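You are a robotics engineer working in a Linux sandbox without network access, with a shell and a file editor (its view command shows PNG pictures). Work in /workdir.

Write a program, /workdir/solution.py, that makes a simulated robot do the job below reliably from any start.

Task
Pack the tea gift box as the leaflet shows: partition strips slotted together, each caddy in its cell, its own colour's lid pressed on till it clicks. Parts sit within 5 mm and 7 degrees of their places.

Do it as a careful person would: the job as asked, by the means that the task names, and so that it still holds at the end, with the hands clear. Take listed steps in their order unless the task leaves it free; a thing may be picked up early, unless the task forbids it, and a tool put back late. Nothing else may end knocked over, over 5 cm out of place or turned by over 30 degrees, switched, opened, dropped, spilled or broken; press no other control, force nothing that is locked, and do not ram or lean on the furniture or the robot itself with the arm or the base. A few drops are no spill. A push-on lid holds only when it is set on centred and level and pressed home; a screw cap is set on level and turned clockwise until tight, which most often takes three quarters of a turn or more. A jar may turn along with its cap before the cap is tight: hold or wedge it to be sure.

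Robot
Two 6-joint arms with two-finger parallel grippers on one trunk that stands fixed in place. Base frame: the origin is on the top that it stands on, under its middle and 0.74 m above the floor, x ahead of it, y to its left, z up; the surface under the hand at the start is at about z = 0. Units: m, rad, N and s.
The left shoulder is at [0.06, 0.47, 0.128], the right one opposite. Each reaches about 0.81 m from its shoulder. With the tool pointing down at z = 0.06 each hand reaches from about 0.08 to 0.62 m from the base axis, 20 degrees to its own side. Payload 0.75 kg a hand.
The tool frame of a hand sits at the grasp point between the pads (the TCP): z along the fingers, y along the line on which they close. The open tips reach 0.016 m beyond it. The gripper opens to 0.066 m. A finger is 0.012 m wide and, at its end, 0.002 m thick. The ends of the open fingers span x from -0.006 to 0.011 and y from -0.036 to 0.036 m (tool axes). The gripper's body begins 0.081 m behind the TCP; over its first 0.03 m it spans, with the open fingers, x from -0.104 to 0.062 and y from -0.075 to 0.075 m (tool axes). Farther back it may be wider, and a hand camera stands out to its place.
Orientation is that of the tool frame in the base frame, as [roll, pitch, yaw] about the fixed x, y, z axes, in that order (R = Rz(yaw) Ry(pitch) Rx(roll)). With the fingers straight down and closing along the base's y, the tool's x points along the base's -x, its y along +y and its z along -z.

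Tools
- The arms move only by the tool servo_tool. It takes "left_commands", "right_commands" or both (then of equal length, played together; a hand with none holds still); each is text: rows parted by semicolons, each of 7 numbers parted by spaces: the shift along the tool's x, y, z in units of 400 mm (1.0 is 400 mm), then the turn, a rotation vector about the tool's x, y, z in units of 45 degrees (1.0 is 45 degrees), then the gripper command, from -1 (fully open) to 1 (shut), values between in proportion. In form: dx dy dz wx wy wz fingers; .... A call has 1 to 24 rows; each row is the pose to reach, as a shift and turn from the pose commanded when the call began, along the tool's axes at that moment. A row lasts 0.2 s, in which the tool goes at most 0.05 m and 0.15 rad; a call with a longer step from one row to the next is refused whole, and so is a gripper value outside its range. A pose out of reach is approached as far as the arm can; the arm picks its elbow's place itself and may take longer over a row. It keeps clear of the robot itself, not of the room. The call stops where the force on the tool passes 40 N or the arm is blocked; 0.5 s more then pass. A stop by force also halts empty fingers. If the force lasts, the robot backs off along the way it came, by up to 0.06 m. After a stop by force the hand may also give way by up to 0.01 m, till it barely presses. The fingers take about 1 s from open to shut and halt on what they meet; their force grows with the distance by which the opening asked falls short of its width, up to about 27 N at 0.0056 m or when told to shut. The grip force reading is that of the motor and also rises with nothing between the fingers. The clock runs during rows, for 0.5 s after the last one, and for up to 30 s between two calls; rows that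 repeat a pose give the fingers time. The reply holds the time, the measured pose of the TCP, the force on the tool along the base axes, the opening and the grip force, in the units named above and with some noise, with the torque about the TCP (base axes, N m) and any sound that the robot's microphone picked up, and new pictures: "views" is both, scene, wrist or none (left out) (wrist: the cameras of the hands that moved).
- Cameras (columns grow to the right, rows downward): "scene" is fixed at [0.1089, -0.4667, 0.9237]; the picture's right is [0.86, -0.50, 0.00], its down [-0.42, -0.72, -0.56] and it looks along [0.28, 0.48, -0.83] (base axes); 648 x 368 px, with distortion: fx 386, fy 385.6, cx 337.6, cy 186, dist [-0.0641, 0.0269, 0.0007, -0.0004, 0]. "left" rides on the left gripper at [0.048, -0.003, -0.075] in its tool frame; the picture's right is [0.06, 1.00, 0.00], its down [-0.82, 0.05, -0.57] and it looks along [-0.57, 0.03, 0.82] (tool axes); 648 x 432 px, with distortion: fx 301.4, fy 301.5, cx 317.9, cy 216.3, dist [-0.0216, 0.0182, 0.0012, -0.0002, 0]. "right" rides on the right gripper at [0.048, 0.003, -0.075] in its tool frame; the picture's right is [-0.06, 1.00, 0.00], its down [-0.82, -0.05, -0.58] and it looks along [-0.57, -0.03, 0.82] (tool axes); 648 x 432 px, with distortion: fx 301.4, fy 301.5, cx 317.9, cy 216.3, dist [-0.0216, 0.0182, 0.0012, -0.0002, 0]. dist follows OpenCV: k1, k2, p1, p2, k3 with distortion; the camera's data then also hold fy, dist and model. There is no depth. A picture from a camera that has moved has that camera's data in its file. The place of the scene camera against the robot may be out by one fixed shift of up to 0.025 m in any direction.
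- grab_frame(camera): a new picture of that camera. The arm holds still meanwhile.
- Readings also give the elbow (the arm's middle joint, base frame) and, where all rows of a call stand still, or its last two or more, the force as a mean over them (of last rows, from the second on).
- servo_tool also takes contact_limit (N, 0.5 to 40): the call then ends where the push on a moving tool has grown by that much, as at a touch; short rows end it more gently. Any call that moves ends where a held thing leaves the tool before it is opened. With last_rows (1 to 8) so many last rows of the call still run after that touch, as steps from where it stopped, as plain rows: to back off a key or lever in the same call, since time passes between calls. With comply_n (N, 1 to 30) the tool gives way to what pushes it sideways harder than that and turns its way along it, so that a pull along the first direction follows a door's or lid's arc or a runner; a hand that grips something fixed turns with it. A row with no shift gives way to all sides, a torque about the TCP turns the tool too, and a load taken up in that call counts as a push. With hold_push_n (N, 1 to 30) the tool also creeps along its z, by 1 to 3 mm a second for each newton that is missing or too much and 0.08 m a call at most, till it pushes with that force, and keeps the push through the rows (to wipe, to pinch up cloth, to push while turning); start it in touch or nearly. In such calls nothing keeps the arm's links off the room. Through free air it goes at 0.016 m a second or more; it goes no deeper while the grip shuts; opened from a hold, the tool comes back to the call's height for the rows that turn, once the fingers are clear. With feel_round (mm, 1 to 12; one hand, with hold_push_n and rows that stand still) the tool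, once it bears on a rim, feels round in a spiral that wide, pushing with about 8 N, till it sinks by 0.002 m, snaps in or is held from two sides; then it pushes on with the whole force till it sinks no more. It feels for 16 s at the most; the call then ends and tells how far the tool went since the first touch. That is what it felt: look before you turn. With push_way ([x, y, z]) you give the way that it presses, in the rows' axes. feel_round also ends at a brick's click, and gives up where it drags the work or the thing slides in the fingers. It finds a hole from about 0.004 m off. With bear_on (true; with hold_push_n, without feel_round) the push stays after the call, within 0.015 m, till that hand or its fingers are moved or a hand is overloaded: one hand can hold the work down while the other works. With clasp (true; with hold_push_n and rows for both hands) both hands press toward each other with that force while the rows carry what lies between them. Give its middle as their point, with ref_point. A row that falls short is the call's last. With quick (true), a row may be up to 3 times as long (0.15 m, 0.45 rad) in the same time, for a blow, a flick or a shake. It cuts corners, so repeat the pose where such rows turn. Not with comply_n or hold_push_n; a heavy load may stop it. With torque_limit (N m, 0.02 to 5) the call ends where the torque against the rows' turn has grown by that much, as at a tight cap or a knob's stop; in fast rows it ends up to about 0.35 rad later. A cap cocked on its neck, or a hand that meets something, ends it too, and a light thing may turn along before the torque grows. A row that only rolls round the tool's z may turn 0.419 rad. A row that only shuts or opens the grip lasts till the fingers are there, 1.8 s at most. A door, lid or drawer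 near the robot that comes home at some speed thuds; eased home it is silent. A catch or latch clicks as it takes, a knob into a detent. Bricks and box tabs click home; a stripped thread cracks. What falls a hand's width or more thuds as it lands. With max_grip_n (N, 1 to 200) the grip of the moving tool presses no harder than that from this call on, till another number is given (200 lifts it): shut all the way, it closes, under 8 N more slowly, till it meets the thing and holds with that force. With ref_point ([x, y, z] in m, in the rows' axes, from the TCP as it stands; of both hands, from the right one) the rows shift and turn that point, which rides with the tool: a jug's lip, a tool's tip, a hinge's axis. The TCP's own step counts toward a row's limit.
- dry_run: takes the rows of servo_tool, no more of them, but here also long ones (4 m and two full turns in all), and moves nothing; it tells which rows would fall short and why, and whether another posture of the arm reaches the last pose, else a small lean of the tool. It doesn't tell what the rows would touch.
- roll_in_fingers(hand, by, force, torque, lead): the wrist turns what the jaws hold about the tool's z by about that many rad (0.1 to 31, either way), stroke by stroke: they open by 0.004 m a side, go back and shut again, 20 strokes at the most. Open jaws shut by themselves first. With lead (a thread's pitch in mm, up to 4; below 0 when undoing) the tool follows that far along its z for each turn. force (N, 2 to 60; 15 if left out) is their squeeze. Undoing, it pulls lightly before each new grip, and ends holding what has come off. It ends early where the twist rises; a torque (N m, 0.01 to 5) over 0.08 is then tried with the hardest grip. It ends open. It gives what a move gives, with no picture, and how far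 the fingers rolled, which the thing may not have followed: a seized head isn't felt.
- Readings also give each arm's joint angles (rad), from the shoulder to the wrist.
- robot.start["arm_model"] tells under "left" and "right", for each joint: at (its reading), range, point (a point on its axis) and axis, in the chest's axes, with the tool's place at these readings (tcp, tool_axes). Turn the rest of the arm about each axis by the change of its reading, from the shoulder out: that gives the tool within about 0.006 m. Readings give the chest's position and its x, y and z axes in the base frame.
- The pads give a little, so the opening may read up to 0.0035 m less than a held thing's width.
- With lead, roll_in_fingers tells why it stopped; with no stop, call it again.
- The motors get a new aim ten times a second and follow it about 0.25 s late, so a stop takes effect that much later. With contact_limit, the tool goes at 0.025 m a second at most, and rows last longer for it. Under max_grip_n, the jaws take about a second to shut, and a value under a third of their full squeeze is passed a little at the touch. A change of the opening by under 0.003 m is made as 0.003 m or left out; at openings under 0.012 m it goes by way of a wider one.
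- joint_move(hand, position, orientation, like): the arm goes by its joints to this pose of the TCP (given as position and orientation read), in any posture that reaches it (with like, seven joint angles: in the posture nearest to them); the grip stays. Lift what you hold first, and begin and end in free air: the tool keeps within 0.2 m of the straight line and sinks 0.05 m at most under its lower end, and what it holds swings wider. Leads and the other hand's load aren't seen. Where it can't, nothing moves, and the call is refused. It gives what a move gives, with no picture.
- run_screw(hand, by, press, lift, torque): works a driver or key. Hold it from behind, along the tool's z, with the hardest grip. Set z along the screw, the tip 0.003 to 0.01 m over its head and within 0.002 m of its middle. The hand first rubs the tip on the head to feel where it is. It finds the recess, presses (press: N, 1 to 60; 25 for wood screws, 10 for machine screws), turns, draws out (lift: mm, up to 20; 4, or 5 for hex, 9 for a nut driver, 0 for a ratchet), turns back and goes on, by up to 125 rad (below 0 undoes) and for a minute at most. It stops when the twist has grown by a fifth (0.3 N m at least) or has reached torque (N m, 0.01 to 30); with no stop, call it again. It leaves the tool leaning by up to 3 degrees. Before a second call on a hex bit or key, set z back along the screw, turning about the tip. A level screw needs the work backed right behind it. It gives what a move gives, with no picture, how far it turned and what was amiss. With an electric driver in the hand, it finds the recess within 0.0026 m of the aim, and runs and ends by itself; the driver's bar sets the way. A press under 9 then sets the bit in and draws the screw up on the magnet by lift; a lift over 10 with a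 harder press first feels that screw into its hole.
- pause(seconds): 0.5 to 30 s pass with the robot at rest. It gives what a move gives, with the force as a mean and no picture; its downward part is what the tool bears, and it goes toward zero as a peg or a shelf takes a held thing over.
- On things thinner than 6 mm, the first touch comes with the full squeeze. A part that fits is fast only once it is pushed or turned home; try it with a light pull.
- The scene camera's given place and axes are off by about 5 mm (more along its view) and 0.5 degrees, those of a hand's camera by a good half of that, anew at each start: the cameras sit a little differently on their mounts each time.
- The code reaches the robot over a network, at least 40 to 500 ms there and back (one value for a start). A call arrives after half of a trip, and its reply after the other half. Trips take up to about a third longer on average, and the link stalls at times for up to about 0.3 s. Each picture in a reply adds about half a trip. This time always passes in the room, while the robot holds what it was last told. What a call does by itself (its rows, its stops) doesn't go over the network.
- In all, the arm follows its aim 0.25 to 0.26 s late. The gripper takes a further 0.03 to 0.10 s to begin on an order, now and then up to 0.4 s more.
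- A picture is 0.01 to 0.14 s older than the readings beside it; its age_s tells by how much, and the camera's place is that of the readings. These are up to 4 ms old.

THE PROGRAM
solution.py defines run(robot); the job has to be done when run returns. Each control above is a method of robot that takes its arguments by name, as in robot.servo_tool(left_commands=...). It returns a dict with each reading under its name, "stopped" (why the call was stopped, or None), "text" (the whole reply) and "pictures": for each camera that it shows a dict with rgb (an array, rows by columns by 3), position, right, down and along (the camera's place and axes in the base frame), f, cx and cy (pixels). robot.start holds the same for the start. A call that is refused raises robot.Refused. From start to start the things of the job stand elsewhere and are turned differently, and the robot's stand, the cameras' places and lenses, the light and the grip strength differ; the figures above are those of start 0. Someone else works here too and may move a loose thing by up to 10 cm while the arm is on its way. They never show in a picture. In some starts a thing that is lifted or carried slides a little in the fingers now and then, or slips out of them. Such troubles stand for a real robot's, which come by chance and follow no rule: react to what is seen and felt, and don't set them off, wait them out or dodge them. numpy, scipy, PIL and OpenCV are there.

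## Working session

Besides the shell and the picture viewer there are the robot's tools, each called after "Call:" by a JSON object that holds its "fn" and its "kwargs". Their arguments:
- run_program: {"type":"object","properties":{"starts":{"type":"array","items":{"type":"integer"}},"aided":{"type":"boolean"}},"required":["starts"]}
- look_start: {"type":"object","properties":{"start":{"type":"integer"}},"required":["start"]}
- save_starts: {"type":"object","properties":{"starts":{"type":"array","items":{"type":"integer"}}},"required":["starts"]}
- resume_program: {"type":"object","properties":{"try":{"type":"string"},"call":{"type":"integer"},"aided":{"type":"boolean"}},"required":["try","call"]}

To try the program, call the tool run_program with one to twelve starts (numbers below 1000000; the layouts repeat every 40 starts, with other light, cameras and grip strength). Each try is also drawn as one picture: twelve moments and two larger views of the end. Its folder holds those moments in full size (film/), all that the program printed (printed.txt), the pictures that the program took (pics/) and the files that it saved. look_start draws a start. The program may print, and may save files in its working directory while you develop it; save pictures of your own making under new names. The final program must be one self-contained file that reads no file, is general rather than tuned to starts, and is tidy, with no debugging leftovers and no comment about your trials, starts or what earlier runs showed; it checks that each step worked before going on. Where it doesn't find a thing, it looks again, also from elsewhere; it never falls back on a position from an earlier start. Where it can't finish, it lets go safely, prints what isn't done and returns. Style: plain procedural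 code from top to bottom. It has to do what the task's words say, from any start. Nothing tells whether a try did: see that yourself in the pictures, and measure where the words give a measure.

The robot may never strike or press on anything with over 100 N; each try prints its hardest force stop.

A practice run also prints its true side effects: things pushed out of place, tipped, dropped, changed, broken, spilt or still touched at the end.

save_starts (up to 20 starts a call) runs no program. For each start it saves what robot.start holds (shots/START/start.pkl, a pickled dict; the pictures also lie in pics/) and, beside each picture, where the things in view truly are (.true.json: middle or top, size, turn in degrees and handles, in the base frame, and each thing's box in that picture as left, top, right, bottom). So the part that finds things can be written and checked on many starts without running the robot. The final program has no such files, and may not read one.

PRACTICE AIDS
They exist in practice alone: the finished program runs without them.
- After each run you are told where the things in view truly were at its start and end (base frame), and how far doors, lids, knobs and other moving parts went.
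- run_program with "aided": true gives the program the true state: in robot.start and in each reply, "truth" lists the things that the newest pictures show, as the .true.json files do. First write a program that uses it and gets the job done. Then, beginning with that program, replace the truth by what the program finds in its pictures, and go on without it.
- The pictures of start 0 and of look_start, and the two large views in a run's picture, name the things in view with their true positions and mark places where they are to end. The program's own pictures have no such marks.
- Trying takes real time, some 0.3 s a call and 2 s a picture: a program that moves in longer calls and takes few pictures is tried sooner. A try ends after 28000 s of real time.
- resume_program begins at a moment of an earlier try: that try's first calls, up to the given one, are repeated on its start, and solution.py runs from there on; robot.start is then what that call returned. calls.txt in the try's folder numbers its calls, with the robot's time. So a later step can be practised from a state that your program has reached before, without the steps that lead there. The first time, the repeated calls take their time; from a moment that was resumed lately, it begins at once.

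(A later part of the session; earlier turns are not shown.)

Call:
{"fn": "run_program", "kwargs": {"starts": [2000,2001,2002,2003,2004,2005,2006,2007,2008,2009,2010,2011], "aided": false}}

```text
start 2000: the program ran to its end; ended at 1159 s after 705 calls; force stops 0; side effects: none; picture: runs/029_start2000/film.png
truly, at the start (base frame, m): long partition strip middle [0.497, -0.05, 0.031], turned -90.0 degrees; short partition strip middle [0.234, -0.05, 0.031], turned -90.0 degrees; short partition strip middle [0.272, -0.05, 0.031], turned -90.0 degrees; short partition strip middle [0.31, -0.05, 0.031], turned -90.0 degrees; tea caddy middle [0.546, 0.212, 0.039], turned 67.0 degrees; tea caddy middle [0.25, 0.132, 0.043], turned 33.0 degrees; tea caddy middle [0.396, 0.265, 0.043], turned -111.0 degrees; tea caddy middle [0.474, 0.118, 0.043], turned -110.0 degrees; tea caddy middle [0.479, 0.288, 0.043], turned 65.0 degrees; tea caddy middle [0.372, 0.12, 0.043], turned -78.0 degrees; tea caddy middle [0.245, 0.289, 0.043], turned 71.0 degrees; tea caddy middle [0.166, 0.366, 0.035], turned 159.0 degrees; red caddy lid middle [0.372, -0.22, 0.016], turned -90.0 degrees; orange caddy lid middle [0.257, -0.301, 0.016], turned 14.0 degrees; green caddy lid middle [0.462, -0.387, 0.016], turned -55.0 degrees; white caddy lid middle [0.16, -0.168, 0.008], turned 2.0 degrees
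truly, at the end (base frame, m): long partition strip middle [0.4, -0.049, 0.035], turned -90.0 degrees; short partition strip middle [0.4, -0.103, 0.035], turned -180.0 degrees; short partition strip middle [0.4, 0.005, 0.035], turned 0.0 degrees; short partition strip middle [0.4, -0.049, 0.035], turned 180.0 degrees; tea caddy middle [0.427, 0.033, 0.047], turned 21.0 degrees; tea caddy middle [0.425, -0.022, 0.047], turned 3.0 degrees; tea caddy middle [0.427, -0.077, 0.047], turned -142.0 degrees; tea caddy middle [0.425, -0.131, 0.047], turned -110.0 degrees; tea caddy middle [0.375, 0.033, 0.047], turned 110.0 degrees; tea caddy middle [0.374, -0.022, 0.047], turned -123.0 degrees; tea caddy middle [0.372, -0.076, 0.047], turned 40.0 degrees; tea caddy middle [0.373, -0.13, 0.047], turned 129.0 degrees; red caddy lid middle [0.427, 0.033, 0.078], turned -105.0 degrees; orange caddy lid middle [0.426, -0.022, 0.079], turned 14.0 degrees; yellow caddy lid middle [0.427, -0.077, 0.078], turned 24.0 degrees; green caddy lid middle [0.425, -0.131, 0.078], turned 65.0 degrees
The box is packed.

start 2001: the program ran to its end; ended at 1384 s after 693 calls; force stops 0; side effects: none; picture: runs/029_start2001/film.png
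truly, at the start (base frame, m): long partition strip middle [0.497, -0.05, 0.031], turned -90.0 degrees; short partition strip middle [0.234, -0.05, 0.031], turned -90.0 degrees; short partition strip middle [0.272, -0.05, 0.031], turned -90.0 degrees; short partition strip middle [0.31, -0.05, 0.031], turned -90.0 degrees; tea caddy middle [0.355, 0.193, 0.043], turned 21.0 degrees; tea caddy middle [0.192, 0.129, 0.038], turned -10.0 degrees; tea caddy middle [0.402, 0.296, 0.043], turned 69.0 degrees; tea caddy middle [0.474, 0.134, 0.043], turned -84.0 degrees; tea caddy middle [0.515, 0.209, 0.043], turned -114.0 degrees; tea caddy middle [0.372, 0.12, 0.043], turned -78.0 degrees; tea caddy middle [0.099, 0.197, 0.035], turned 62.0 degrees; tea caddy middle [0.255, 0.366, 0.035], turned -135.0 degrees; red caddy lid middle [0.369, -0.235, 0.016], turned 93.0 degrees; orange caddy lid middle [0.224, -0.389, 0.016], turned 111.0 degrees; yellow caddy lid middle [0.143, -0.3, 0.008], turned 135.0 degrees; green caddy lid middle [0.454, -0.329, 0.016], turned -143.0 degrees
truly, at the end (base frame, m): long partition strip middle [0.398, -0.05, 0.035], turned -90.0 degrees; short partition strip middle [0.398, -0.104, 0.035], turned -179.0 degrees; short partition strip middle [0.398, 0.003, 0.035], turned 0.0 degrees; short partition strip middle [0.398, -0.05, 0.035], turned -180.0 degrees; tea caddy middle [0.426, 0.03, 0.047], turned 35.0 degrees; tea caddy middle [0.425, -0.023, 0.047], turned 31.0 degrees; tea caddy middle [0.426, -0.077, 0.047], turned 9.0 degrees; tea caddy middle [0.425, -0.129, 0.047], turned 2.0 degrees; tea caddy middle [0.371, 0.03, 0.047], turned -84.0 degrees; tea caddy middle [0.37, -0.023, 0.047], turned -122.0 degrees; tea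 caddy middle [0.371, -0.076, 0.047], turned 77.0 degrees; tea caddy middle [0.373, -0.13, 0.047], turned 179.0 degrees; red caddy lid middle [0.426, 0.03, 0.078], turned 48.0 degrees; orange caddy lid middle [0.425, -0.023, 0.078], turned 126.0 degrees; yellow caddy lid middle [0.426, -0.077, 0.078], turned 150.0 degrees; green caddy lid middle [0.425, -0.129, 0.079], turned -24.0 degrees
orange caddy: it is not where it was
The box is packed.

start 2002: the program ran to its end; ended at 1401 s after 717 calls; force stops 0; side effects: none; picture: runs/029_start2002/film.png
truly, at the start (base frame, m): long partition strip middle [0.497, -0.05, 0.031], turned -90.0 degrees; short partition strip middle [0.234, -0.05, 0.031], turned -90.0 degrees; short partition strip middle [0.272, -0.05, 0.031], turned -90.0 degrees; short partition strip middle [0.31, -0.05, 0.031], turned -90.0 degrees; tea caddy middle [0.372, 0.196, 0.043], turned -102.0 degrees; tea caddy middle [0.175, 0.115, 0.023], turned -93.0 degrees; tea caddy middle [0.375, 0.305, 0.043], turned -81.0 degrees; tea caddy middle [0.452, 0.12, 0.043], turned -102.0 degrees; tea caddy middle [0.49, 0.19, 0.043], turned -26.0 degrees; tea caddy middle [0.372, 0.12, 0.043], turned -78.0 degrees; tea caddy middle [0.284, 0.212, 0.043], turned -124.0 degrees; tea caddy middle [0.276, 0.365, 0.035], turned 85.0 degrees; red caddy lid middle [0.372, -0.22, 0.016], turned -90.0 degrees; orange caddy lid middle [0.265, -0.387, 0.016], turned -169.0 degrees; yellow caddy lid middle [0.214, -0.28, 0.015], turned -160.0 degrees; green caddy lid middle [0.479, -0.283, 0.016], turned -89.0 degrees
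truly, at the end (base frame, m): long partition strip middle [0.403, -0.051, 0.035], turned -89.0 degrees; short partition strip middle [0.403, -0.105, 0.035], turned 179.0 degrees; short partition strip middle [0.402, 0.002, 0.035], turned 1.0 degrees; short partition strip middle [0.402, -0.052, 0.035], turned -180.0 degrees; tea caddy middle [0.43, 0.031, 0.047], turned -100.0 degrees; tea caddy middle [0.428, -0.024, 0.047], turned 79.0 degrees; tea caddy middle [0.432, -0.077, 0.047], turned -126.0 degrees; tea caddy middle [0.431, -0.132, 0.047], turned -86.0 degrees; tea caddy middle [0.373, 0.028, 0.047], turned 20.0 degrees; tea caddy middle [0.376, -0.023, 0.047], turned -122.0 degrees; tea caddy middle [0.378, -0.077, 0.047], turned -169.0 degrees; tea caddy middle [0.377, -0.129, 0.047], turned 42.0 degrees; red caddy lid middle [0.43, 0.031, 0.078], turned -28.0 degrees; orange caddy lid middle [0.428, -0.024, 0.078], turned -169.0 degrees; yellow caddy lid middle [0.432, -0.077, 0.078], turned 109.0 degrees; green caddy lid middle [0.431, -0.132, 0.079], turned -149.0 degrees
The box is packed.

start 2003: the program ran to its end; ended at 1369 s after 930 calls; force stops 0; side effects: none; picture: runs/029_start2003/film.png
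truly, at the start (base frame, m): long partition strip middle [0.497, -0.05, 0.031], turned -90.0 degrees; short partition strip middle [0.234, -0.05, 0.031], turned -90.0 degrees; short partition strip middle [0.272, -0.05, 0.031], turned -90.0 degrees; short partition strip middle [0.31, -0.05, 0.031], turned -90.0 degrees; tea caddy middle [0.372, 0.196, 0.043], turned -102.0 degrees; tea caddy middle [0.166, 0.11, 0.035], turned 90.0 degrees; tea caddy middle [0.416, 0.298, 0.043], turned 17.0 degrees; tea caddy middle [0.444, 0.136, 0.043], turned -148.0 degrees; tea caddy middle [0.456, 0.215, 0.043], turned 138.0 degrees; tea caddy middle [0.372, 0.12, 0.043], turned -78.0 degrees; tea caddy middle [0.195, 0.31, 0.039], turned 109.0 degrees; tea caddy middle [0.115, 0.187, 0.035], turned 81.0 degrees; red caddy lid middle [0.372, -0.22, 0.016], turned -90.0 degrees; orange caddy lid middle [0.199, -0.275, 0.013], turned 118.0 degrees; yellow caddy lid middle [0.197, -0.356, 0.012], turned 15.0 degrees; green caddy lid middle [0.378, -0.417, 0.016], turned 156.0 degrees
truly, at the end (base frame, m): long partition strip middle [0.412, -0.052, 0.035], turned -90.0 degrees; short partition strip middle [0.412, -0.107, 0.035], turned 178.0 degrees; short partition strip middle [0.412, 0.002, 0.035], turned 1.0 degrees; short partition strip middle [0.412, -0.053, 0.035], turned -180.0 degrees; tea caddy middle [0.44, 0.029, 0.047], turned -143.0 degrees; tea caddy middle [0.441, -0.027, 0.047], turned 134.0 degrees; tea caddy middle [0.442, -0.081, 0.047], turned -12.0 degrees; tea caddy middle [0.441, -0.134, 0.047], turned -149.0 degrees; tea caddy middle [0.385, 0.027, 0.047], turned 111.0 degrees; tea caddy middle [0.387, -0.024, 0.047], turned -108.0 degrees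; tea caddy middle [0.387, -0.08, 0.047], turned 46.0 degrees; tea caddy middle [0.388, -0.134, 0.047], turned 111.0 degrees; red caddy lid middle [0.44, 0.029, 0.078], turned -118.0 degrees; orange caddy lid middle [0.441, -0.027, 0.078], turned 143.0 degrees; yellow caddy lid middle [0.442, -0.081, 0.078], turned -92.0 degrees; green caddy lid middle [0.441, -0.134, 0.078], turned -111.0 degrees
white lid: the fingers met something
blue lid: it does not go in
The box is packed.

start 2004: the program ran to its end; ended at 1471 s after 714 calls; force stops 0; side effects: none; picture: runs/029_start2004/film.png
truly, at the start (base frame, m): long partition strip middle [0.497, 0.0, 0.031], turned -90.0 degrees; short partition strip middle [0.234, 0.0, 0.031], turned -90.0 degrees; short partition strip middle [0.272, 0.0, 0.031], turned -90.0 degrees; short partition strip middle [0.31, 0.0, 0.031], turned -90.0 degrees; tea caddy middle [0.46, 0.339, 0.043], turned -68.0 degrees; tea caddy middle [0.218, 0.154, 0.043], turned 106.0 degrees; tea caddy middle [0.461, 0.246, 0.043], turned -104.0 degrees; tea caddy middle [0.452, 0.17, 0.043], turned -102.0 degrees; tea caddy middle [0.582, 0.258, 0.023], turned 90.0 degrees; tea caddy middle [0.377, 0.198, 0.043], turned 89.0 degrees; tea caddy middle [0.242, 0.316, 0.043], turned -79.0 degrees; tea caddy middle [0.292, 0.246, 0.043], turned -90.0 degrees; red caddy lid middle [0.372, -0.17, 0.016], turned -90.0 degrees; orange caddy lid middle [0.226, -0.144, 0.016], turned -108.0 degrees; green caddy lid middle [0.485, -0.235, 0.016], turned -94.0 degrees; white caddy lid middle [0.286, -0.365, 0.016], turned 112.0 degrees
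truly, at the end (base frame, m): long partition strip middle [0.401, -0.001, 0.035], turned -90.0 degrees; short partition strip middle [0.4, -0.055, 0.035], turned -180.0 degrees; short partition strip middle [0.4, 0.052, 0.035], turned 0.0 degrees; short partition strip middle [0.4, 0.0, 0.035], turned 0.0 degrees; tea caddy middle [0.428, 0.079, 0.047], turned -68.0 degrees; tea caddy middle [0.428, 0.026, 0.047], turned 121.0 degrees; tea caddy middle [0.426, -0.027, 0.047], turned -134.0 degrees; tea caddy middle [0.427, -0.082, 0.047], turned 124.0 degrees; tea caddy middle [0.375, 0.079, 0.047], turned 35.0 degrees; tea caddy middle [0.374, 0.025, 0.047], turned 180.0 degrees; tea caddy middle [0.374, -0.028, 0.047], turned -123.0 degrees; tea caddy middle [0.376, -0.083, 0.047], turned -135.0 degrees; red caddy lid middle [0.428, 0.079, 0.078], turned -120.0 degrees; orange caddy lid middle [0.428, 0.026, 0.078], turned -138.0 degrees; yellow caddy lid middle [0.426, -0.027, 0.078], turned -29.0 degrees; green caddy lid middle [0.427, -0.082, 0.078], turned -80.0 degrees
green caddy: it is not where it was
white caddy: it slipped out of the fingers
The box is packed.

start 2005: the program ran to its end; ended at 1076 s after 645 calls; force stops 0; side effects: none; picture: runs/029_start2005/film.png
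truly, at the start (base frame, m): long partition strip middle [0.497, 0.05, 0.031], turned -90.0 degrees; short partition strip middle [0.234, 0.05, 0.031], turned -90.0 degrees; short partition strip middle [0.272, 0.05, 0.031], turned -90.0 degrees; short partition strip middle [0.31, 0.05, 0.031], turned -90.0 degrees; tea caddy middle [0.359, 0.365, 0.043], turned 171.0 degrees; tea caddy middle [0.163, 0.252, 0.023], turned 84.0 degrees; tea caddy middle [0.445, 0.406, 0.043], turned -53.0 degrees; tea caddy middle [0.454, 0.251, 0.043], turned -5.0 degrees; tea caddy middle [0.578, 0.309, 0.023], turned -89.0 degrees; tea caddy middle [0.376, 0.244, 0.043], turned 118.0 degrees; tea caddy middle [0.289, 0.312, 0.043], turned 69.0 degrees; tea caddy middle [0.157, 0.349, 0.035], turned 56.0 degrees; red caddy lid middle [0.372, -0.12, 0.016], turned -90.0 degrees; orange caddy lid middle [0.253, -0.192, 0.016], turned 47.0 degrees; yellow caddy lid middle [0.26, -0.049, 0.016], turned 82.0 degrees; green caddy lid middle [0.442, -0.249, 0.016], turned 91.0 degrees
truly, at the end (base frame, m): long partition strip middle [0.401, 0.051, 0.035], turned -90.0 degrees; short partition strip middle [0.401, -0.003, 0.035], turned 1.0 degrees; short partition strip middle [0.402, 0.104, 0.035], turned 0.0 degrees; short partition strip middle [0.401, 0.05, 0.035], turned 0.0 degrees; tea caddy middle [0.43, 0.131, 0.047], turned 171.0 degrees; tea caddy middle [0.429, 0.077, 0.047], turned -76.0 degrees; tea caddy middle [0.43, 0.023, 0.047], turned -98.0 degrees; tea caddy middle [0.428, -0.032, 0.047], turned -65.0 degrees; tea caddy middle [0.374, 0.129, 0.047], turned -84.0 degrees; tea caddy middle [0.374, 0.076, 0.047], turned -167.0 degrees; tea caddy middle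 [0.375, 0.023, 0.047], turned 144.0 degrees; tea caddy middle [0.374, -0.031, 0.047], turned 56.0 degrees; red caddy lid middle [0.43, 0.131, 0.078], turned -73.0 degrees; orange caddy lid middle [0.429, 0.077, 0.078], turned 17.0 degrees; yellow caddy lid middle [0.43, 0.023, 0.078], turned 52.0 degrees; green caddy lid middle [0.428, -0.032, 0.079], turned 106.0 degrees
black caddy: it is not where it was
The box is packed.

start 2006: the program ran to its end; ended at 1237 s after 693 calls; force stops 0; side effects: none; picture: runs/029_start2006/film.png
truly, at the start (base frame, m): long partition strip middle [0.497, -0.05, 0.031], turned -90.0 degrees; short partition strip middle [0.234, -0.05, 0.031], turned -90.0 degrees; short partition strip middle [0.272, -0.05, 0.031], turned -90.0 degrees; short partition strip middle [0.31, -0.05, 0.031], turned -90.0 degrees; tea caddy middle [0.479, 0.273, 0.043], turned -124.0 degrees; tea caddy middle [0.231, 0.11, 0.043], turned 19.0 degrees; tea caddy middle [0.329, 0.303, 0.043], turned 167.0 degrees; tea caddy middle [0.455, 0.134, 0.043], turned -4.0 degrees; tea caddy middle [0.452, 0.196, 0.043], turned -90.0 degrees; tea caddy middle [0.379, 0.104, 0.043], turned 164.0 degrees; tea caddy middle [0.223, 0.232, 0.043], turned -26.0 degrees; tea caddy middle [0.252, 0.318, 0.043], turned -24.0 degrees; red caddy lid middle [0.372, -0.22, 0.016], turned -90.0 degrees; orange caddy lid middle [0.213, -0.18, 0.015], turned -12.0 degrees; yellow caddy lid middle [0.209, -0.393, 0.014], turned -123.0 degrees; green caddy lid middle [0.522, -0.316, 0.016], turned -22.0 degrees
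truly, at the end (base frame, m): long partition strip middle [0.401, -0.052, 0.035], turned -90.0 degrees; short partition strip middle [0.401, -0.107, 0.035], turned -180.0 degrees; short partition strip middle [0.401, 0.001, 0.035], turned 0.0 degrees; short partition strip middle [0.401, -0.052, 0.035], turned 179.0 degrees; tea caddy middle [0.427, 0.028, 0.047], turned -153.0 degrees; tea caddy middle [0.428, -0.025, 0.047], turned -11.0 degrees; tea caddy middle [0.428, -0.08, 0.047], turned 123.0 degrees; tea caddy middle [0.43, -0.132, 0.047], turned -34.0 degrees; tea caddy middle [0.375, 0.027, 0.047], turned -30.0 degrees; tea caddy middle [0.371, -0.026, 0.047], turned 148.0 degrees; tea caddy middle [0.375, -0.077, 0.047], turned -71.0 degrees; tea caddy middle [0.374, -0.133, 0.047], turned -54.0 degrees; red caddy lid middle [0.427, 0.028, 0.078], turned -30.0 degrees; orange caddy lid middle [0.428, -0.025, 0.079], turned -132.0 degrees; yellow caddy lid middle [0.428, -0.08, 0.078], turned 101.0 degrees; green caddy lid middle [0.431, -0.132, 0.079], turned 8.0 degrees
The box is packed.

start 2007: the program ran to its end; ended at 1033 s after 612 calls; force stops 0; side effects: none; picture: runs/029_start2007/film.png
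truly, at the start (base frame, m): long partition strip middle [0.447, 0.0, 0.031], turned -90.0 degrees; short partition strip middle [0.184, 0.0, 0.031], turned -90.0 degrees; short partition strip middle [0.222, 0.0, 0.031], turned -90.0 degrees; short partition strip middle [0.26, 0.0, 0.031], turned -90.0 degrees; tea caddy middle [0.305, 0.238, 0.043], turned 163.0 degrees; tea caddy middle [0.148, 0.181, 0.039], turned -145.0 degrees; tea caddy middle [0.383, 0.357, 0.043], turned 101.0 degrees; tea caddy middle [0.428, 0.179, 0.043], turned -110.0 degrees; tea caddy middle [0.454, 0.267, 0.043], turned -100.0 degrees; tea caddy middle [0.322, 0.17, 0.043], turned -78.0 degrees; tea caddy middle [0.183, 0.262, 0.043], turned 98.0 degrees; tea caddy middle [0.124, 0.336, 0.023], turned 93.0 degrees; red caddy lid middle [0.331, -0.158, 0.016], turned 83.0 degrees; orange caddy lid middle [0.227, -0.353, 0.016], turned 87.0 degrees; yellow caddy lid middle [0.241, -0.148, 0.016], turned 11.0 degrees; green caddy lid middle [0.349, -0.39, 0.014], turned -165.0 degrees
truly, at the end (base frame, m): long partition strip middle [0.351, -0.001, 0.035], turned -90.0 degrees; short partition strip middle [0.352, -0.056, 0.035], turned 180.0 degrees; short partition strip middle [0.351, 0.053, 0.035], turned -1.0 degrees; short partition strip middle [0.351, -0.002, 0.035], turned -180.0 degrees; tea caddy middle [0.378, 0.08, 0.047], turned 148.0 degrees; tea caddy middle [0.378, -0.028, 0.047], turned 56.0 degrees; tea caddy middle [0.379, -0.081, 0.047], turned -109.0 degrees; tea caddy middle [0.325, 0.079, 0.047], turned -114.0 degrees; tea caddy middle [0.324, 0.028, 0.047], turned 12.0 degrees; tea caddy middle [0.325, -0.029, 0.047], turned 113.0 degrees; tea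 caddy middle [0.323, -0.081, 0.047], turned -33.0 degrees; red caddy lid middle [0.378, 0.08, 0.078], turned 113.0 degrees; orange caddy lid middle [0.377, 0.025, 0.079], turned 118.0 degrees; yellow caddy lid middle [0.378, -0.028, 0.078], turned -33.0 degrees; green caddy lid middle [0.379, -0.081, 0.078], turned 0.0 degrees; white caddy lid middle [0.325, 0.079, 0.078], turned 133.0 degrees
black caddy: something has been moved
black caddy: it has been moved
The box is packed.

start 2008: the program ran to its end; ended at 1000 s after 661 calls; force stops 0; side effects: none; picture: runs/029_start2008/film.png
truly, at the start (base frame, m): long partition strip middle [0.497, 0.05, 0.031], turned -90.0 degrees; short partition strip middle [0.234, 0.05, 0.031], turned -90.0 degrees; short partition strip middle [0.272, 0.05, 0.031], turned -90.0 degrees; short partition strip middle [0.31, 0.05, 0.031], turned -90.0 degrees; tea caddy middle [0.384, 0.312, 0.043], turned 154.0 degrees; tea caddy middle [0.168, 0.225, 0.035], turned 135.0 degrees; tea caddy middle [0.441, 0.387, 0.043], turned -99.0 degrees; tea caddy middle [0.452, 0.22, 0.043], turned -102.0 degrees; tea caddy middle [0.452, 0.296, 0.043], turned -90.0 degrees; tea caddy middle [0.372, 0.22, 0.043], turned -78.0 degrees; tea caddy middle [0.243, 0.393, 0.043], turned 54.0 degrees; tea caddy middle [0.257, 0.47, 0.035], turned 175.0 degrees; red caddy lid middle [0.368, -0.142, 0.016], turned -15.0 degrees; orange caddy lid middle [0.284, -0.081, 0.016], turned -132.0 degrees; yellow caddy lid middle [0.129, -0.105, 0.008], turned 59.0 degrees; green caddy lid middle [0.357, -0.324, 0.016], turned -1.0 degrees
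truly, at the end (base frame, m): long partition strip middle [0.4, 0.048, 0.035], turned -90.0 degrees; short partition strip middle [0.401, -0.006, 0.035], turned 180.0 degrees; short partition strip middle [0.399, 0.101, 0.035], turned 0.0 degrees; short partition strip middle [0.399, 0.048, 0.035], turned 0.0 degrees; tea caddy middle [0.425, 0.128, 0.047], turned 108.0 degrees; tea caddy middle [0.426, 0.075, 0.047], turned -120.0 degrees; tea caddy middle [0.429, 0.02, 0.047], turned -144.0 degrees; tea caddy middle [0.428, -0.033, 0.047], turned -117.0 degrees; tea caddy middle [0.372, 0.128, 0.047], turned -89.0 degrees; tea caddy middle [0.372, 0.074, 0.047], turned 12.0 degrees; tea caddy middle [0.374, 0.019, 0.047], turned 39.0 degrees; tea caddy middle [0.373, -0.033, 0.047], turned 115.0 degrees; red caddy lid middle [0.425, 0.128, 0.078], turned 60.0 degrees; orange caddy lid middle [0.426, 0.075, 0.078], turned -147.0 degrees; yellow caddy lid middle [0.429, 0.02, 0.078], turned 73.0 degrees; green caddy lid middle [0.428, -0.033, 0.078], turned 29.0 degrees
The box is packed.

start 2009: the program ran to its end; ended at 1088 s after 681 calls; force stops 0; side effects: none; picture: runs/029_start2009/film.png
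truly, at the start (base frame, m): long partition strip middle [0.497, 0.0, 0.031], turned -90.0 degrees; short partition strip middle [0.234, 0.0, 0.031], turned -90.0 degrees; short partition strip middle [0.272, 0.0, 0.031], turned -90.0 degrees; short partition strip middle [0.31, 0.0, 0.031], turned -90.0 degrees; tea caddy middle [0.374, 0.293, 0.043], turned -12.0 degrees; tea caddy middle [0.144, 0.203, 0.035], turned 56.0 degrees; tea caddy middle [0.345, 0.375, 0.043], turned 93.0 degrees; tea caddy middle [0.452, 0.17, 0.043], turned -102.0 degrees; tea caddy middle [0.473, 0.282, 0.043], turned 8.0 degrees; tea caddy middle [0.372, 0.17, 0.043], turned -78.0 degrees; tea caddy middle [0.232, 0.428, 0.023], turned 177.0 degrees; tea caddy middle [0.238, 0.281, 0.043], turned 17.0 degrees; red caddy lid middle [0.372, -0.17, 0.016], turned -90.0 degrees; orange caddy lid middle [0.083, -0.091, 0.008], turned 110.0 degrees; yellow caddy lid middle [0.235, -0.258, 0.016], turned 5.0 degrees; green caddy lid middle [0.503, -0.257, 0.016], turned -72.0 degrees
truly, at the end (base frame, m): long partition strip middle [0.401, 0.0, 0.035], turned -90.0 degrees; short partition strip middle [0.401, -0.054, 0.035], turned -179.0 degrees; short partition strip middle [0.4, 0.053, 0.035], turned 0.0 degrees; short partition strip middle [0.4, 0.0, 0.035], turned -180.0 degrees; tea caddy middle [0.427, 0.081, 0.047], turned -117.0 degrees; tea caddy middle [0.427, 0.027, 0.047], turned 72.0 degrees; tea caddy middle [0.428, -0.028, 0.047], turned 79.0 degrees; tea caddy middle [0.428, -0.08, 0.047], turned -56.0 degrees; tea caddy middle [0.372, 0.078, 0.047], turned -7.0 degrees; tea caddy middle [0.374, 0.025, 0.047], turned 27.0 degrees; tea caddy middle [0.376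, -0.028, 0.047], turned 141.0 degrees; tea caddy middle [0.375, -0.081, 0.047], turned -13.0 degrees; red caddy lid middle [0.427, 0.081, 0.078], turned -30.0 degrees; orange caddy lid middle [0.427, 0.027, 0.078], turned 35.0 degrees; yellow caddy lid middle [0.428, -0.028, 0.078], turned 50.0 degrees; green caddy lid middle [0.428, -0.08, 0.078], turned 18.0 degrees
The box is packed.

start 2010: the program ran to its end; ended at 984 s after 639 calls; force stops 0; side effects: none; picture: runs/029_start2010/film.png
truly, at the start (base frame, m): long partition strip middle [0.497, 0.0, 0.031], turned -90.0 degrees; short partition strip middle [0.234, 0.0, 0.031], turned -90.0 degrees; short partition strip middle [0.272, 0.0, 0.031], turned -90.0 degrees; short partition strip middle [0.31, 0.0, 0.031], turned -90.0 degrees; tea caddy middle [0.372, 0.246, 0.043], turned -102.0 degrees; tea caddy middle [0.292, 0.17, 0.043], turned -90.0 degrees; tea caddy middle [0.461, 0.311, 0.043], turned 10.0 degrees; tea caddy middle [0.478, 0.166, 0.043], turned -146.0 degrees; tea caddy middle [0.359, 0.313, 0.043], turned -77.0 degrees; tea caddy middle [0.372, 0.17, 0.043], turned -78.0 degrees; tea caddy middle [0.282, 0.357, 0.043], turned 5.0 degrees; red caddy lid middle [0.338, -0.189, 0.016], turned 74.0 degrees; orange caddy lid middle [0.203, -0.306, 0.013], turned 89.0 degrees; yellow caddy lid middle [0.302, -0.392, 0.013], turned 62.0 degrees; green caddy lid middle [0.438, -0.265, 0.016], turned -71.0 degrees; white caddy lid middle [0.25, -0.152, 0.016], turned -16.0 degrees
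truly, at the end (base frame, m): long partition strip middle [0.4, -0.001, 0.035], turned -90.0 degrees; short partition strip middle [0.401, -0.054, 0.035], turned -180.0 degrees; short partition strip middle [0.4, 0.053, 0.035], turned 0.0 degrees; short partition strip middle [0.4, -0.001, 0.035], turned 0.0 degrees; tea caddy middle [0.427, 0.079, 0.047], turned -56.0 degrees; tea caddy middle [0.427, 0.025, 0.047], turned -90.0 degrees; tea caddy middle [0.427, -0.028, 0.047], turned -50.0 degrees; tea caddy middle [0.426, -0.082, 0.047], turned -101.0 degrees; tea caddy middle [0.374, 0.08, 0.047], turned -93.0 degrees; tea caddy middle [0.373, 0.025, 0.047], turned -92.0 degrees; tea caddy middle [0.374, -0.029, 0.047], turned -55.0 degrees; tea caddy middle [0.373, -0.082, 0.047], turned 23.0 degrees; red caddy lid middle [0.427, 0.08, 0.079], turned 45.0 degrees; orange caddy lid middle [0.427, 0.025, 0.078], turned -2.0 degrees; yellow caddy lid middle [0.427, -0.028, 0.078], turned -146.0 degrees; green caddy lid middle [0.426, -0.082, 0.078], turned 34.0 degrees
The box is packed.

start 2011: the program ran to its end; ended at 1238 s after 686 calls; force stops 0; side effects: none; picture: runs/029_start2011/film.png
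truly, at the start (base frame, m): long partition strip middle [0.447, 0.0, 0.031], turned -90.0 degrees; short partition strip middle [0.184, 0.0, 0.031], turned -90.0 degrees; short partition strip middle [0.222, 0.0, 0.031], turned -90.0 degrees; short partition strip middle [0.26, 0.0, 0.031], turned -90.0 degrees; tea caddy middle [0.403, 0.291, 0.043], turned -169.0 degrees; tea caddy middle [0.195, 0.176, 0.043], turned 62.0 degrees; tea caddy middle [0.357, 0.367, 0.043], turned 46.0 degrees; tea caddy middle [0.439, 0.177, 0.043], turned -98.0 degrees; tea caddy middle [0.518, 0.297, 0.023], turned -95.0 degrees; tea caddy middle [0.322, 0.17, 0.043], turned -78.0 degrees; tea caddy middle [0.236, 0.43, 0.023], turned -180.0 degrees; tea caddy middle [0.062, 0.264, 0.035], turned 152.0 degrees; red caddy lid middle [0.322, -0.17, 0.016], turned -90.0 degrees; orange caddy lid middle [0.205, -0.337, 0.016], turned 3.0 degrees; green caddy lid middle [0.297, -0.33, 0.016], turned -171.0 degrees; white caddy lid middle [0.16, -0.138, 0.014], turned 139.0 degrees
truly, at the end (base frame, m): long partition strip middle [0.348, -0.001, 0.035], turned -90.0 degrees; short partition strip middle [0.348, -0.054, 0.035], turned -180.0 degrees; short partition strip middle [0.348, 0.053, 0.035], turned -1.0 degrees; short partition strip middle [0.348, -0.001, 0.035], turned 0.0 degrees; tea caddy middle [0.374, 0.081, 0.047], turned 176.0 degrees; tea caddy middle [0.375, 0.027, 0.047], turned -163.0 degrees; tea caddy middle [0.375, -0.027, 0.047], turned 16.0 degrees; tea caddy middle [0.376, -0.08, 0.047], turned -112.0 degrees; tea caddy middle [0.322, 0.079, 0.047], turned 86.0 degrees; tea caddy middle [0.322, 0.028, 0.047], turned 12.0 degrees; tea caddy middle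 [0.321, -0.026, 0.047], turned 43.0 degrees; tea caddy middle [0.322, -0.082, 0.047], turned 122.0 degrees; red caddy lid middle [0.374, 0.081, 0.078], turned -105.0 degrees; orange caddy lid middle [0.375, 0.027, 0.078], turned 63.0 degrees; yellow caddy lid middle [0.375, -0.026, 0.079], turned -137.0 degrees; green caddy lid middle [0.376, -0.08, 0.079], turned -66.0 degrees
white lid: something has been moved
The box is packed.
```

```bash
cd /workdir; python -m py_compile solution.py && md5sum solution.py; ls runs/029_start2003 runs/029_start2003/film; ls runs/029_start2003/pics | wc -l; head -5 runs/029_start2003/calls.txt | cut -c1-300; python -c "
from PIL import Image; import glob
print(Image.open('runs/029_start2003/film.png').size)
for f in sorted(glob.glob('runs/029_start2003/film/*'))[-3:]: print(f, Image.open(f).size if f.endswith(('png','jpg')) else '')"; cat dev/fin.py | head -30
```

```text
c53ea2e33cbbe051021b28c180fff557  solution.py
runs/029_start2003:
calls.txt
film
film.png
pics
printed.txt
solution.py

runs/029_start2003/film:
00_0s.png
01_42s.png
02_112s.png
03_158s.png
04_224s.png
05_346s.png
06_475s.png
07_721s.png
08_842s.png
09_985s.png
10_1215s.png
11_1369s.png
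348
1 0.8 s joint_move
2 3.5 s servo_tool
3 4.3 s joint_move
4 6.3 s servo_tool
5 8.7 s servo_tool
(1280, 1000)
runs/029_start2003/film/09_985s.png (640, 400)
runs/029_start2003/film/10_1215s.png (640, 400)
runs/029_start2003/film/11_1369s.png (640, 400)
"""judge the end state from the last truths in rec.pkl"""
import rec,sys,glob,numpy as np
for d in sorted(glob.glob(f'/workdir/runs/{sys.argv[1]}_start*'),key=lambda d:int(d.split('start')[-1])):
    L=rec.load(d); last={}; cad=[]
    for n,kw,r in L:
        T=r.get('truth') or []
        for t in T:
            if 'lid' in t['name'] or 'box' in t['name'] or 'long' in t['name']: last[t['name']]=t
    box=[t for k,t in last.items() if 'box' in k]
    print(d.split('/')[-1],[ (k[:8],t['centre'],t['yaw']) for k,t in last.items() if 'box' in k],' '.join(f"{k[:3]}{t['centre'][2]*1e3:.0f}/{t['tilt']}" for k,t in last.items() if 'lid' in k))
```

View /workdir/runs/029_start2003/film.png

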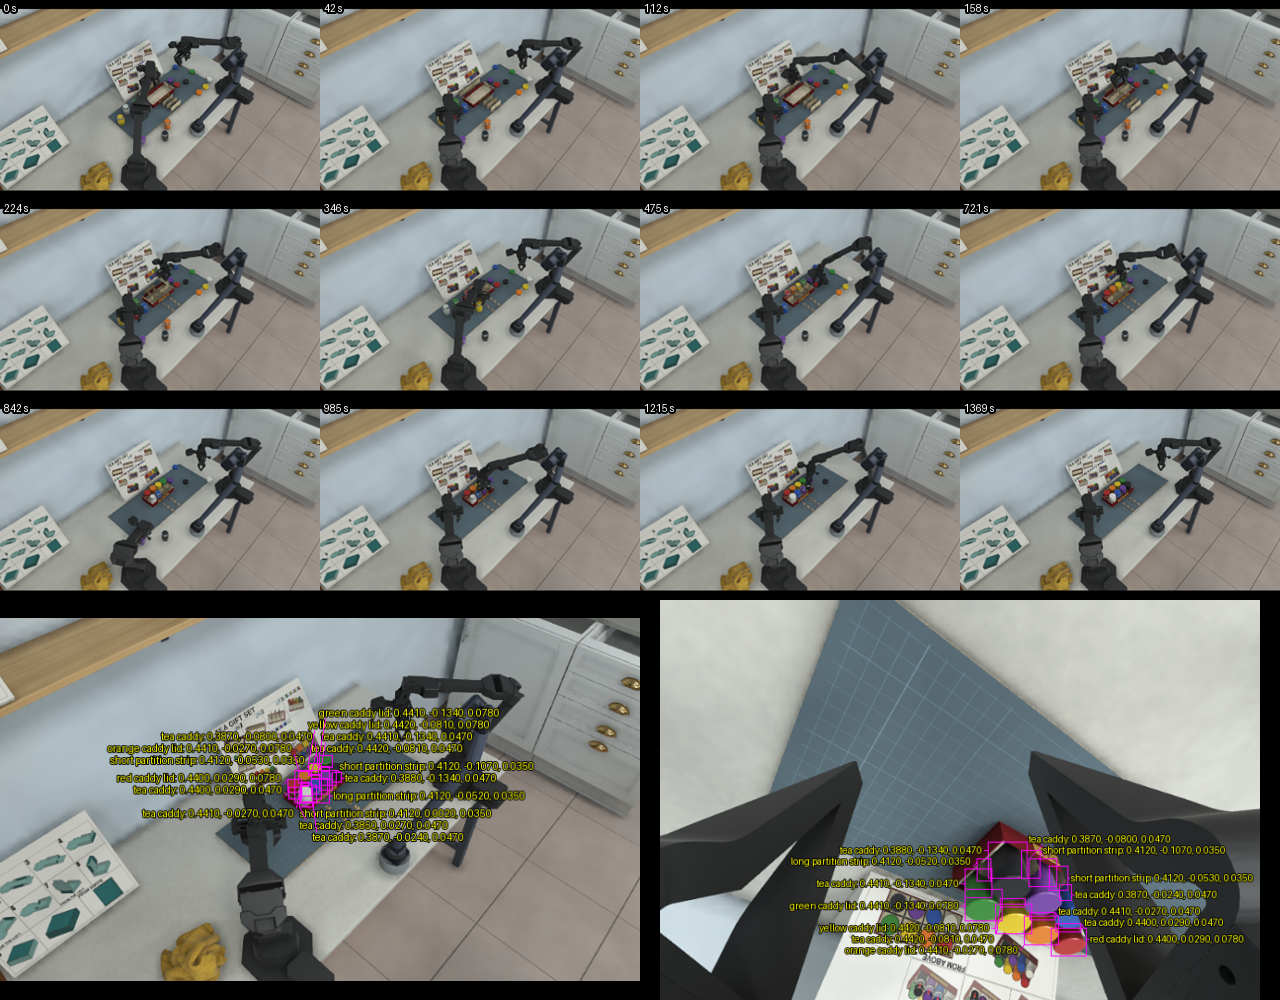

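```bash
cd /workdir; ls runs/029_start2003/pics | grep png | tail -75 | tr '\n' ' '; echo; cat dev/mont.py | head -20; cat runs/029_start2003/pics/$(ls runs/029_start2003/pics | grep json | tail -1) | head -c 700
```

```text
525_right.png 532_right.png 544_right.png 546_left.png 547_left.png 557_left.png 572_left.png 573_left.png 574_left.png 590_left.png 601_left.png 602_left.png 603_left.png 616_left.png 623_right.png 624_right.png 635_right.png 645_right.png 647_left.png 648_left.png 658_left.png 669_right.png 671_right.png 681_right.png 690_right.png 691_right.png 692_right.png 693_right.png 702_right.png 705_right.png 706_right.png 716_right.png 733_right.png 744_right.png 745_right.png 746_right.png 747_right.png 756_right.png 761_right.png 768_right.png 777_right.png 784_right.png 791_right.png 800_right.png 808_right.png 809_right.png 810_right.png 811_right.png 812_right.png 814_right.png 823_right.png 833_right.png 846_right.png 847_right.png 848_right.png 849_right.png 867_right.png 873_right.png 882_right.png 892_right.png 900_right.png 907_right.png 914_right.png 924_right.png 925_right.png 926_right.png 927_right.png 936_right.png 941_right.png 946_right.png 955_right.png 962_right.png 969_right.png 979_right.png 988_right.png 
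import cv2,sys,numpy as np
def mont(files,cols,out,scale=1.0,labels=None):
    ims=[cv2.imread(f) if isinstance(f,str) else f for f in files]
    ims=[cv2.resize(i,None,fx=scale,fy=scale,interpolation=cv2.INTER_AREA if scale<1 else cv2.INTER_CUBIC) for i in ims]
    h=max(i.shape[0] for i in ims);w=max(i.shape[1] for i in ims)
    rows=(len(ims)+cols-1)//cols
    M=np.zeros((rows*h,cols*w,3),np.uint8)
    for k,i in enumerate(ims):
        i=i.copy()
        if labels: cv2.putText(i,str(labels[k]),(4,16),0,0.55,(0,255,255),2)
        M[k//cols*h:k//cols*h+i.shape[0],k%cols*w:k%cols*w+i.shape[1]]=i
    cv2.imwrite(out,M)
if __name__=='__main__':
    mont(sys.argv[4:],int(sys.argv[2]),sys.argv[1],float(sys.argv[3]),[f.split('/')[-1][:-4] for f in sys.argv[4:]])
{"position": [0.36, -0.1696, 0.2487], "right": [-0.5812, 0.8005, 0.1464], "down": [0.7101, 0.4109, 0.5717], "along": [0.3975, 0.4362, -0.8073], "f": 301.4, "cx": 317.9, "cy": 216.3, "fy": 301.5, "dist": [-0.0216, 0.0182, 0.0012, -0.0002, 0], "model": "radial", "age_s": 0.03}
```

```bash
cd /workdir/runs/029_start2003/pics; python /workdir/dev/mont.py /workdir/tmp/m1.png 4 0.6 $(for n in 658 669 671 681 690 691 692 693 702 705 706 716 733 744 745 746 747 756 761 768; do ls ${n}_*.png; done); python /workdir/dev/mont.py /workdir/tmp/m2.png 4 0.6 $(for n in 777 784 791 800 808 812 814 823 833 846 849 867 873 882 892 900 907 914 924 988; do ls ${n}_*.png; done)
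```

```text
(no output)
```

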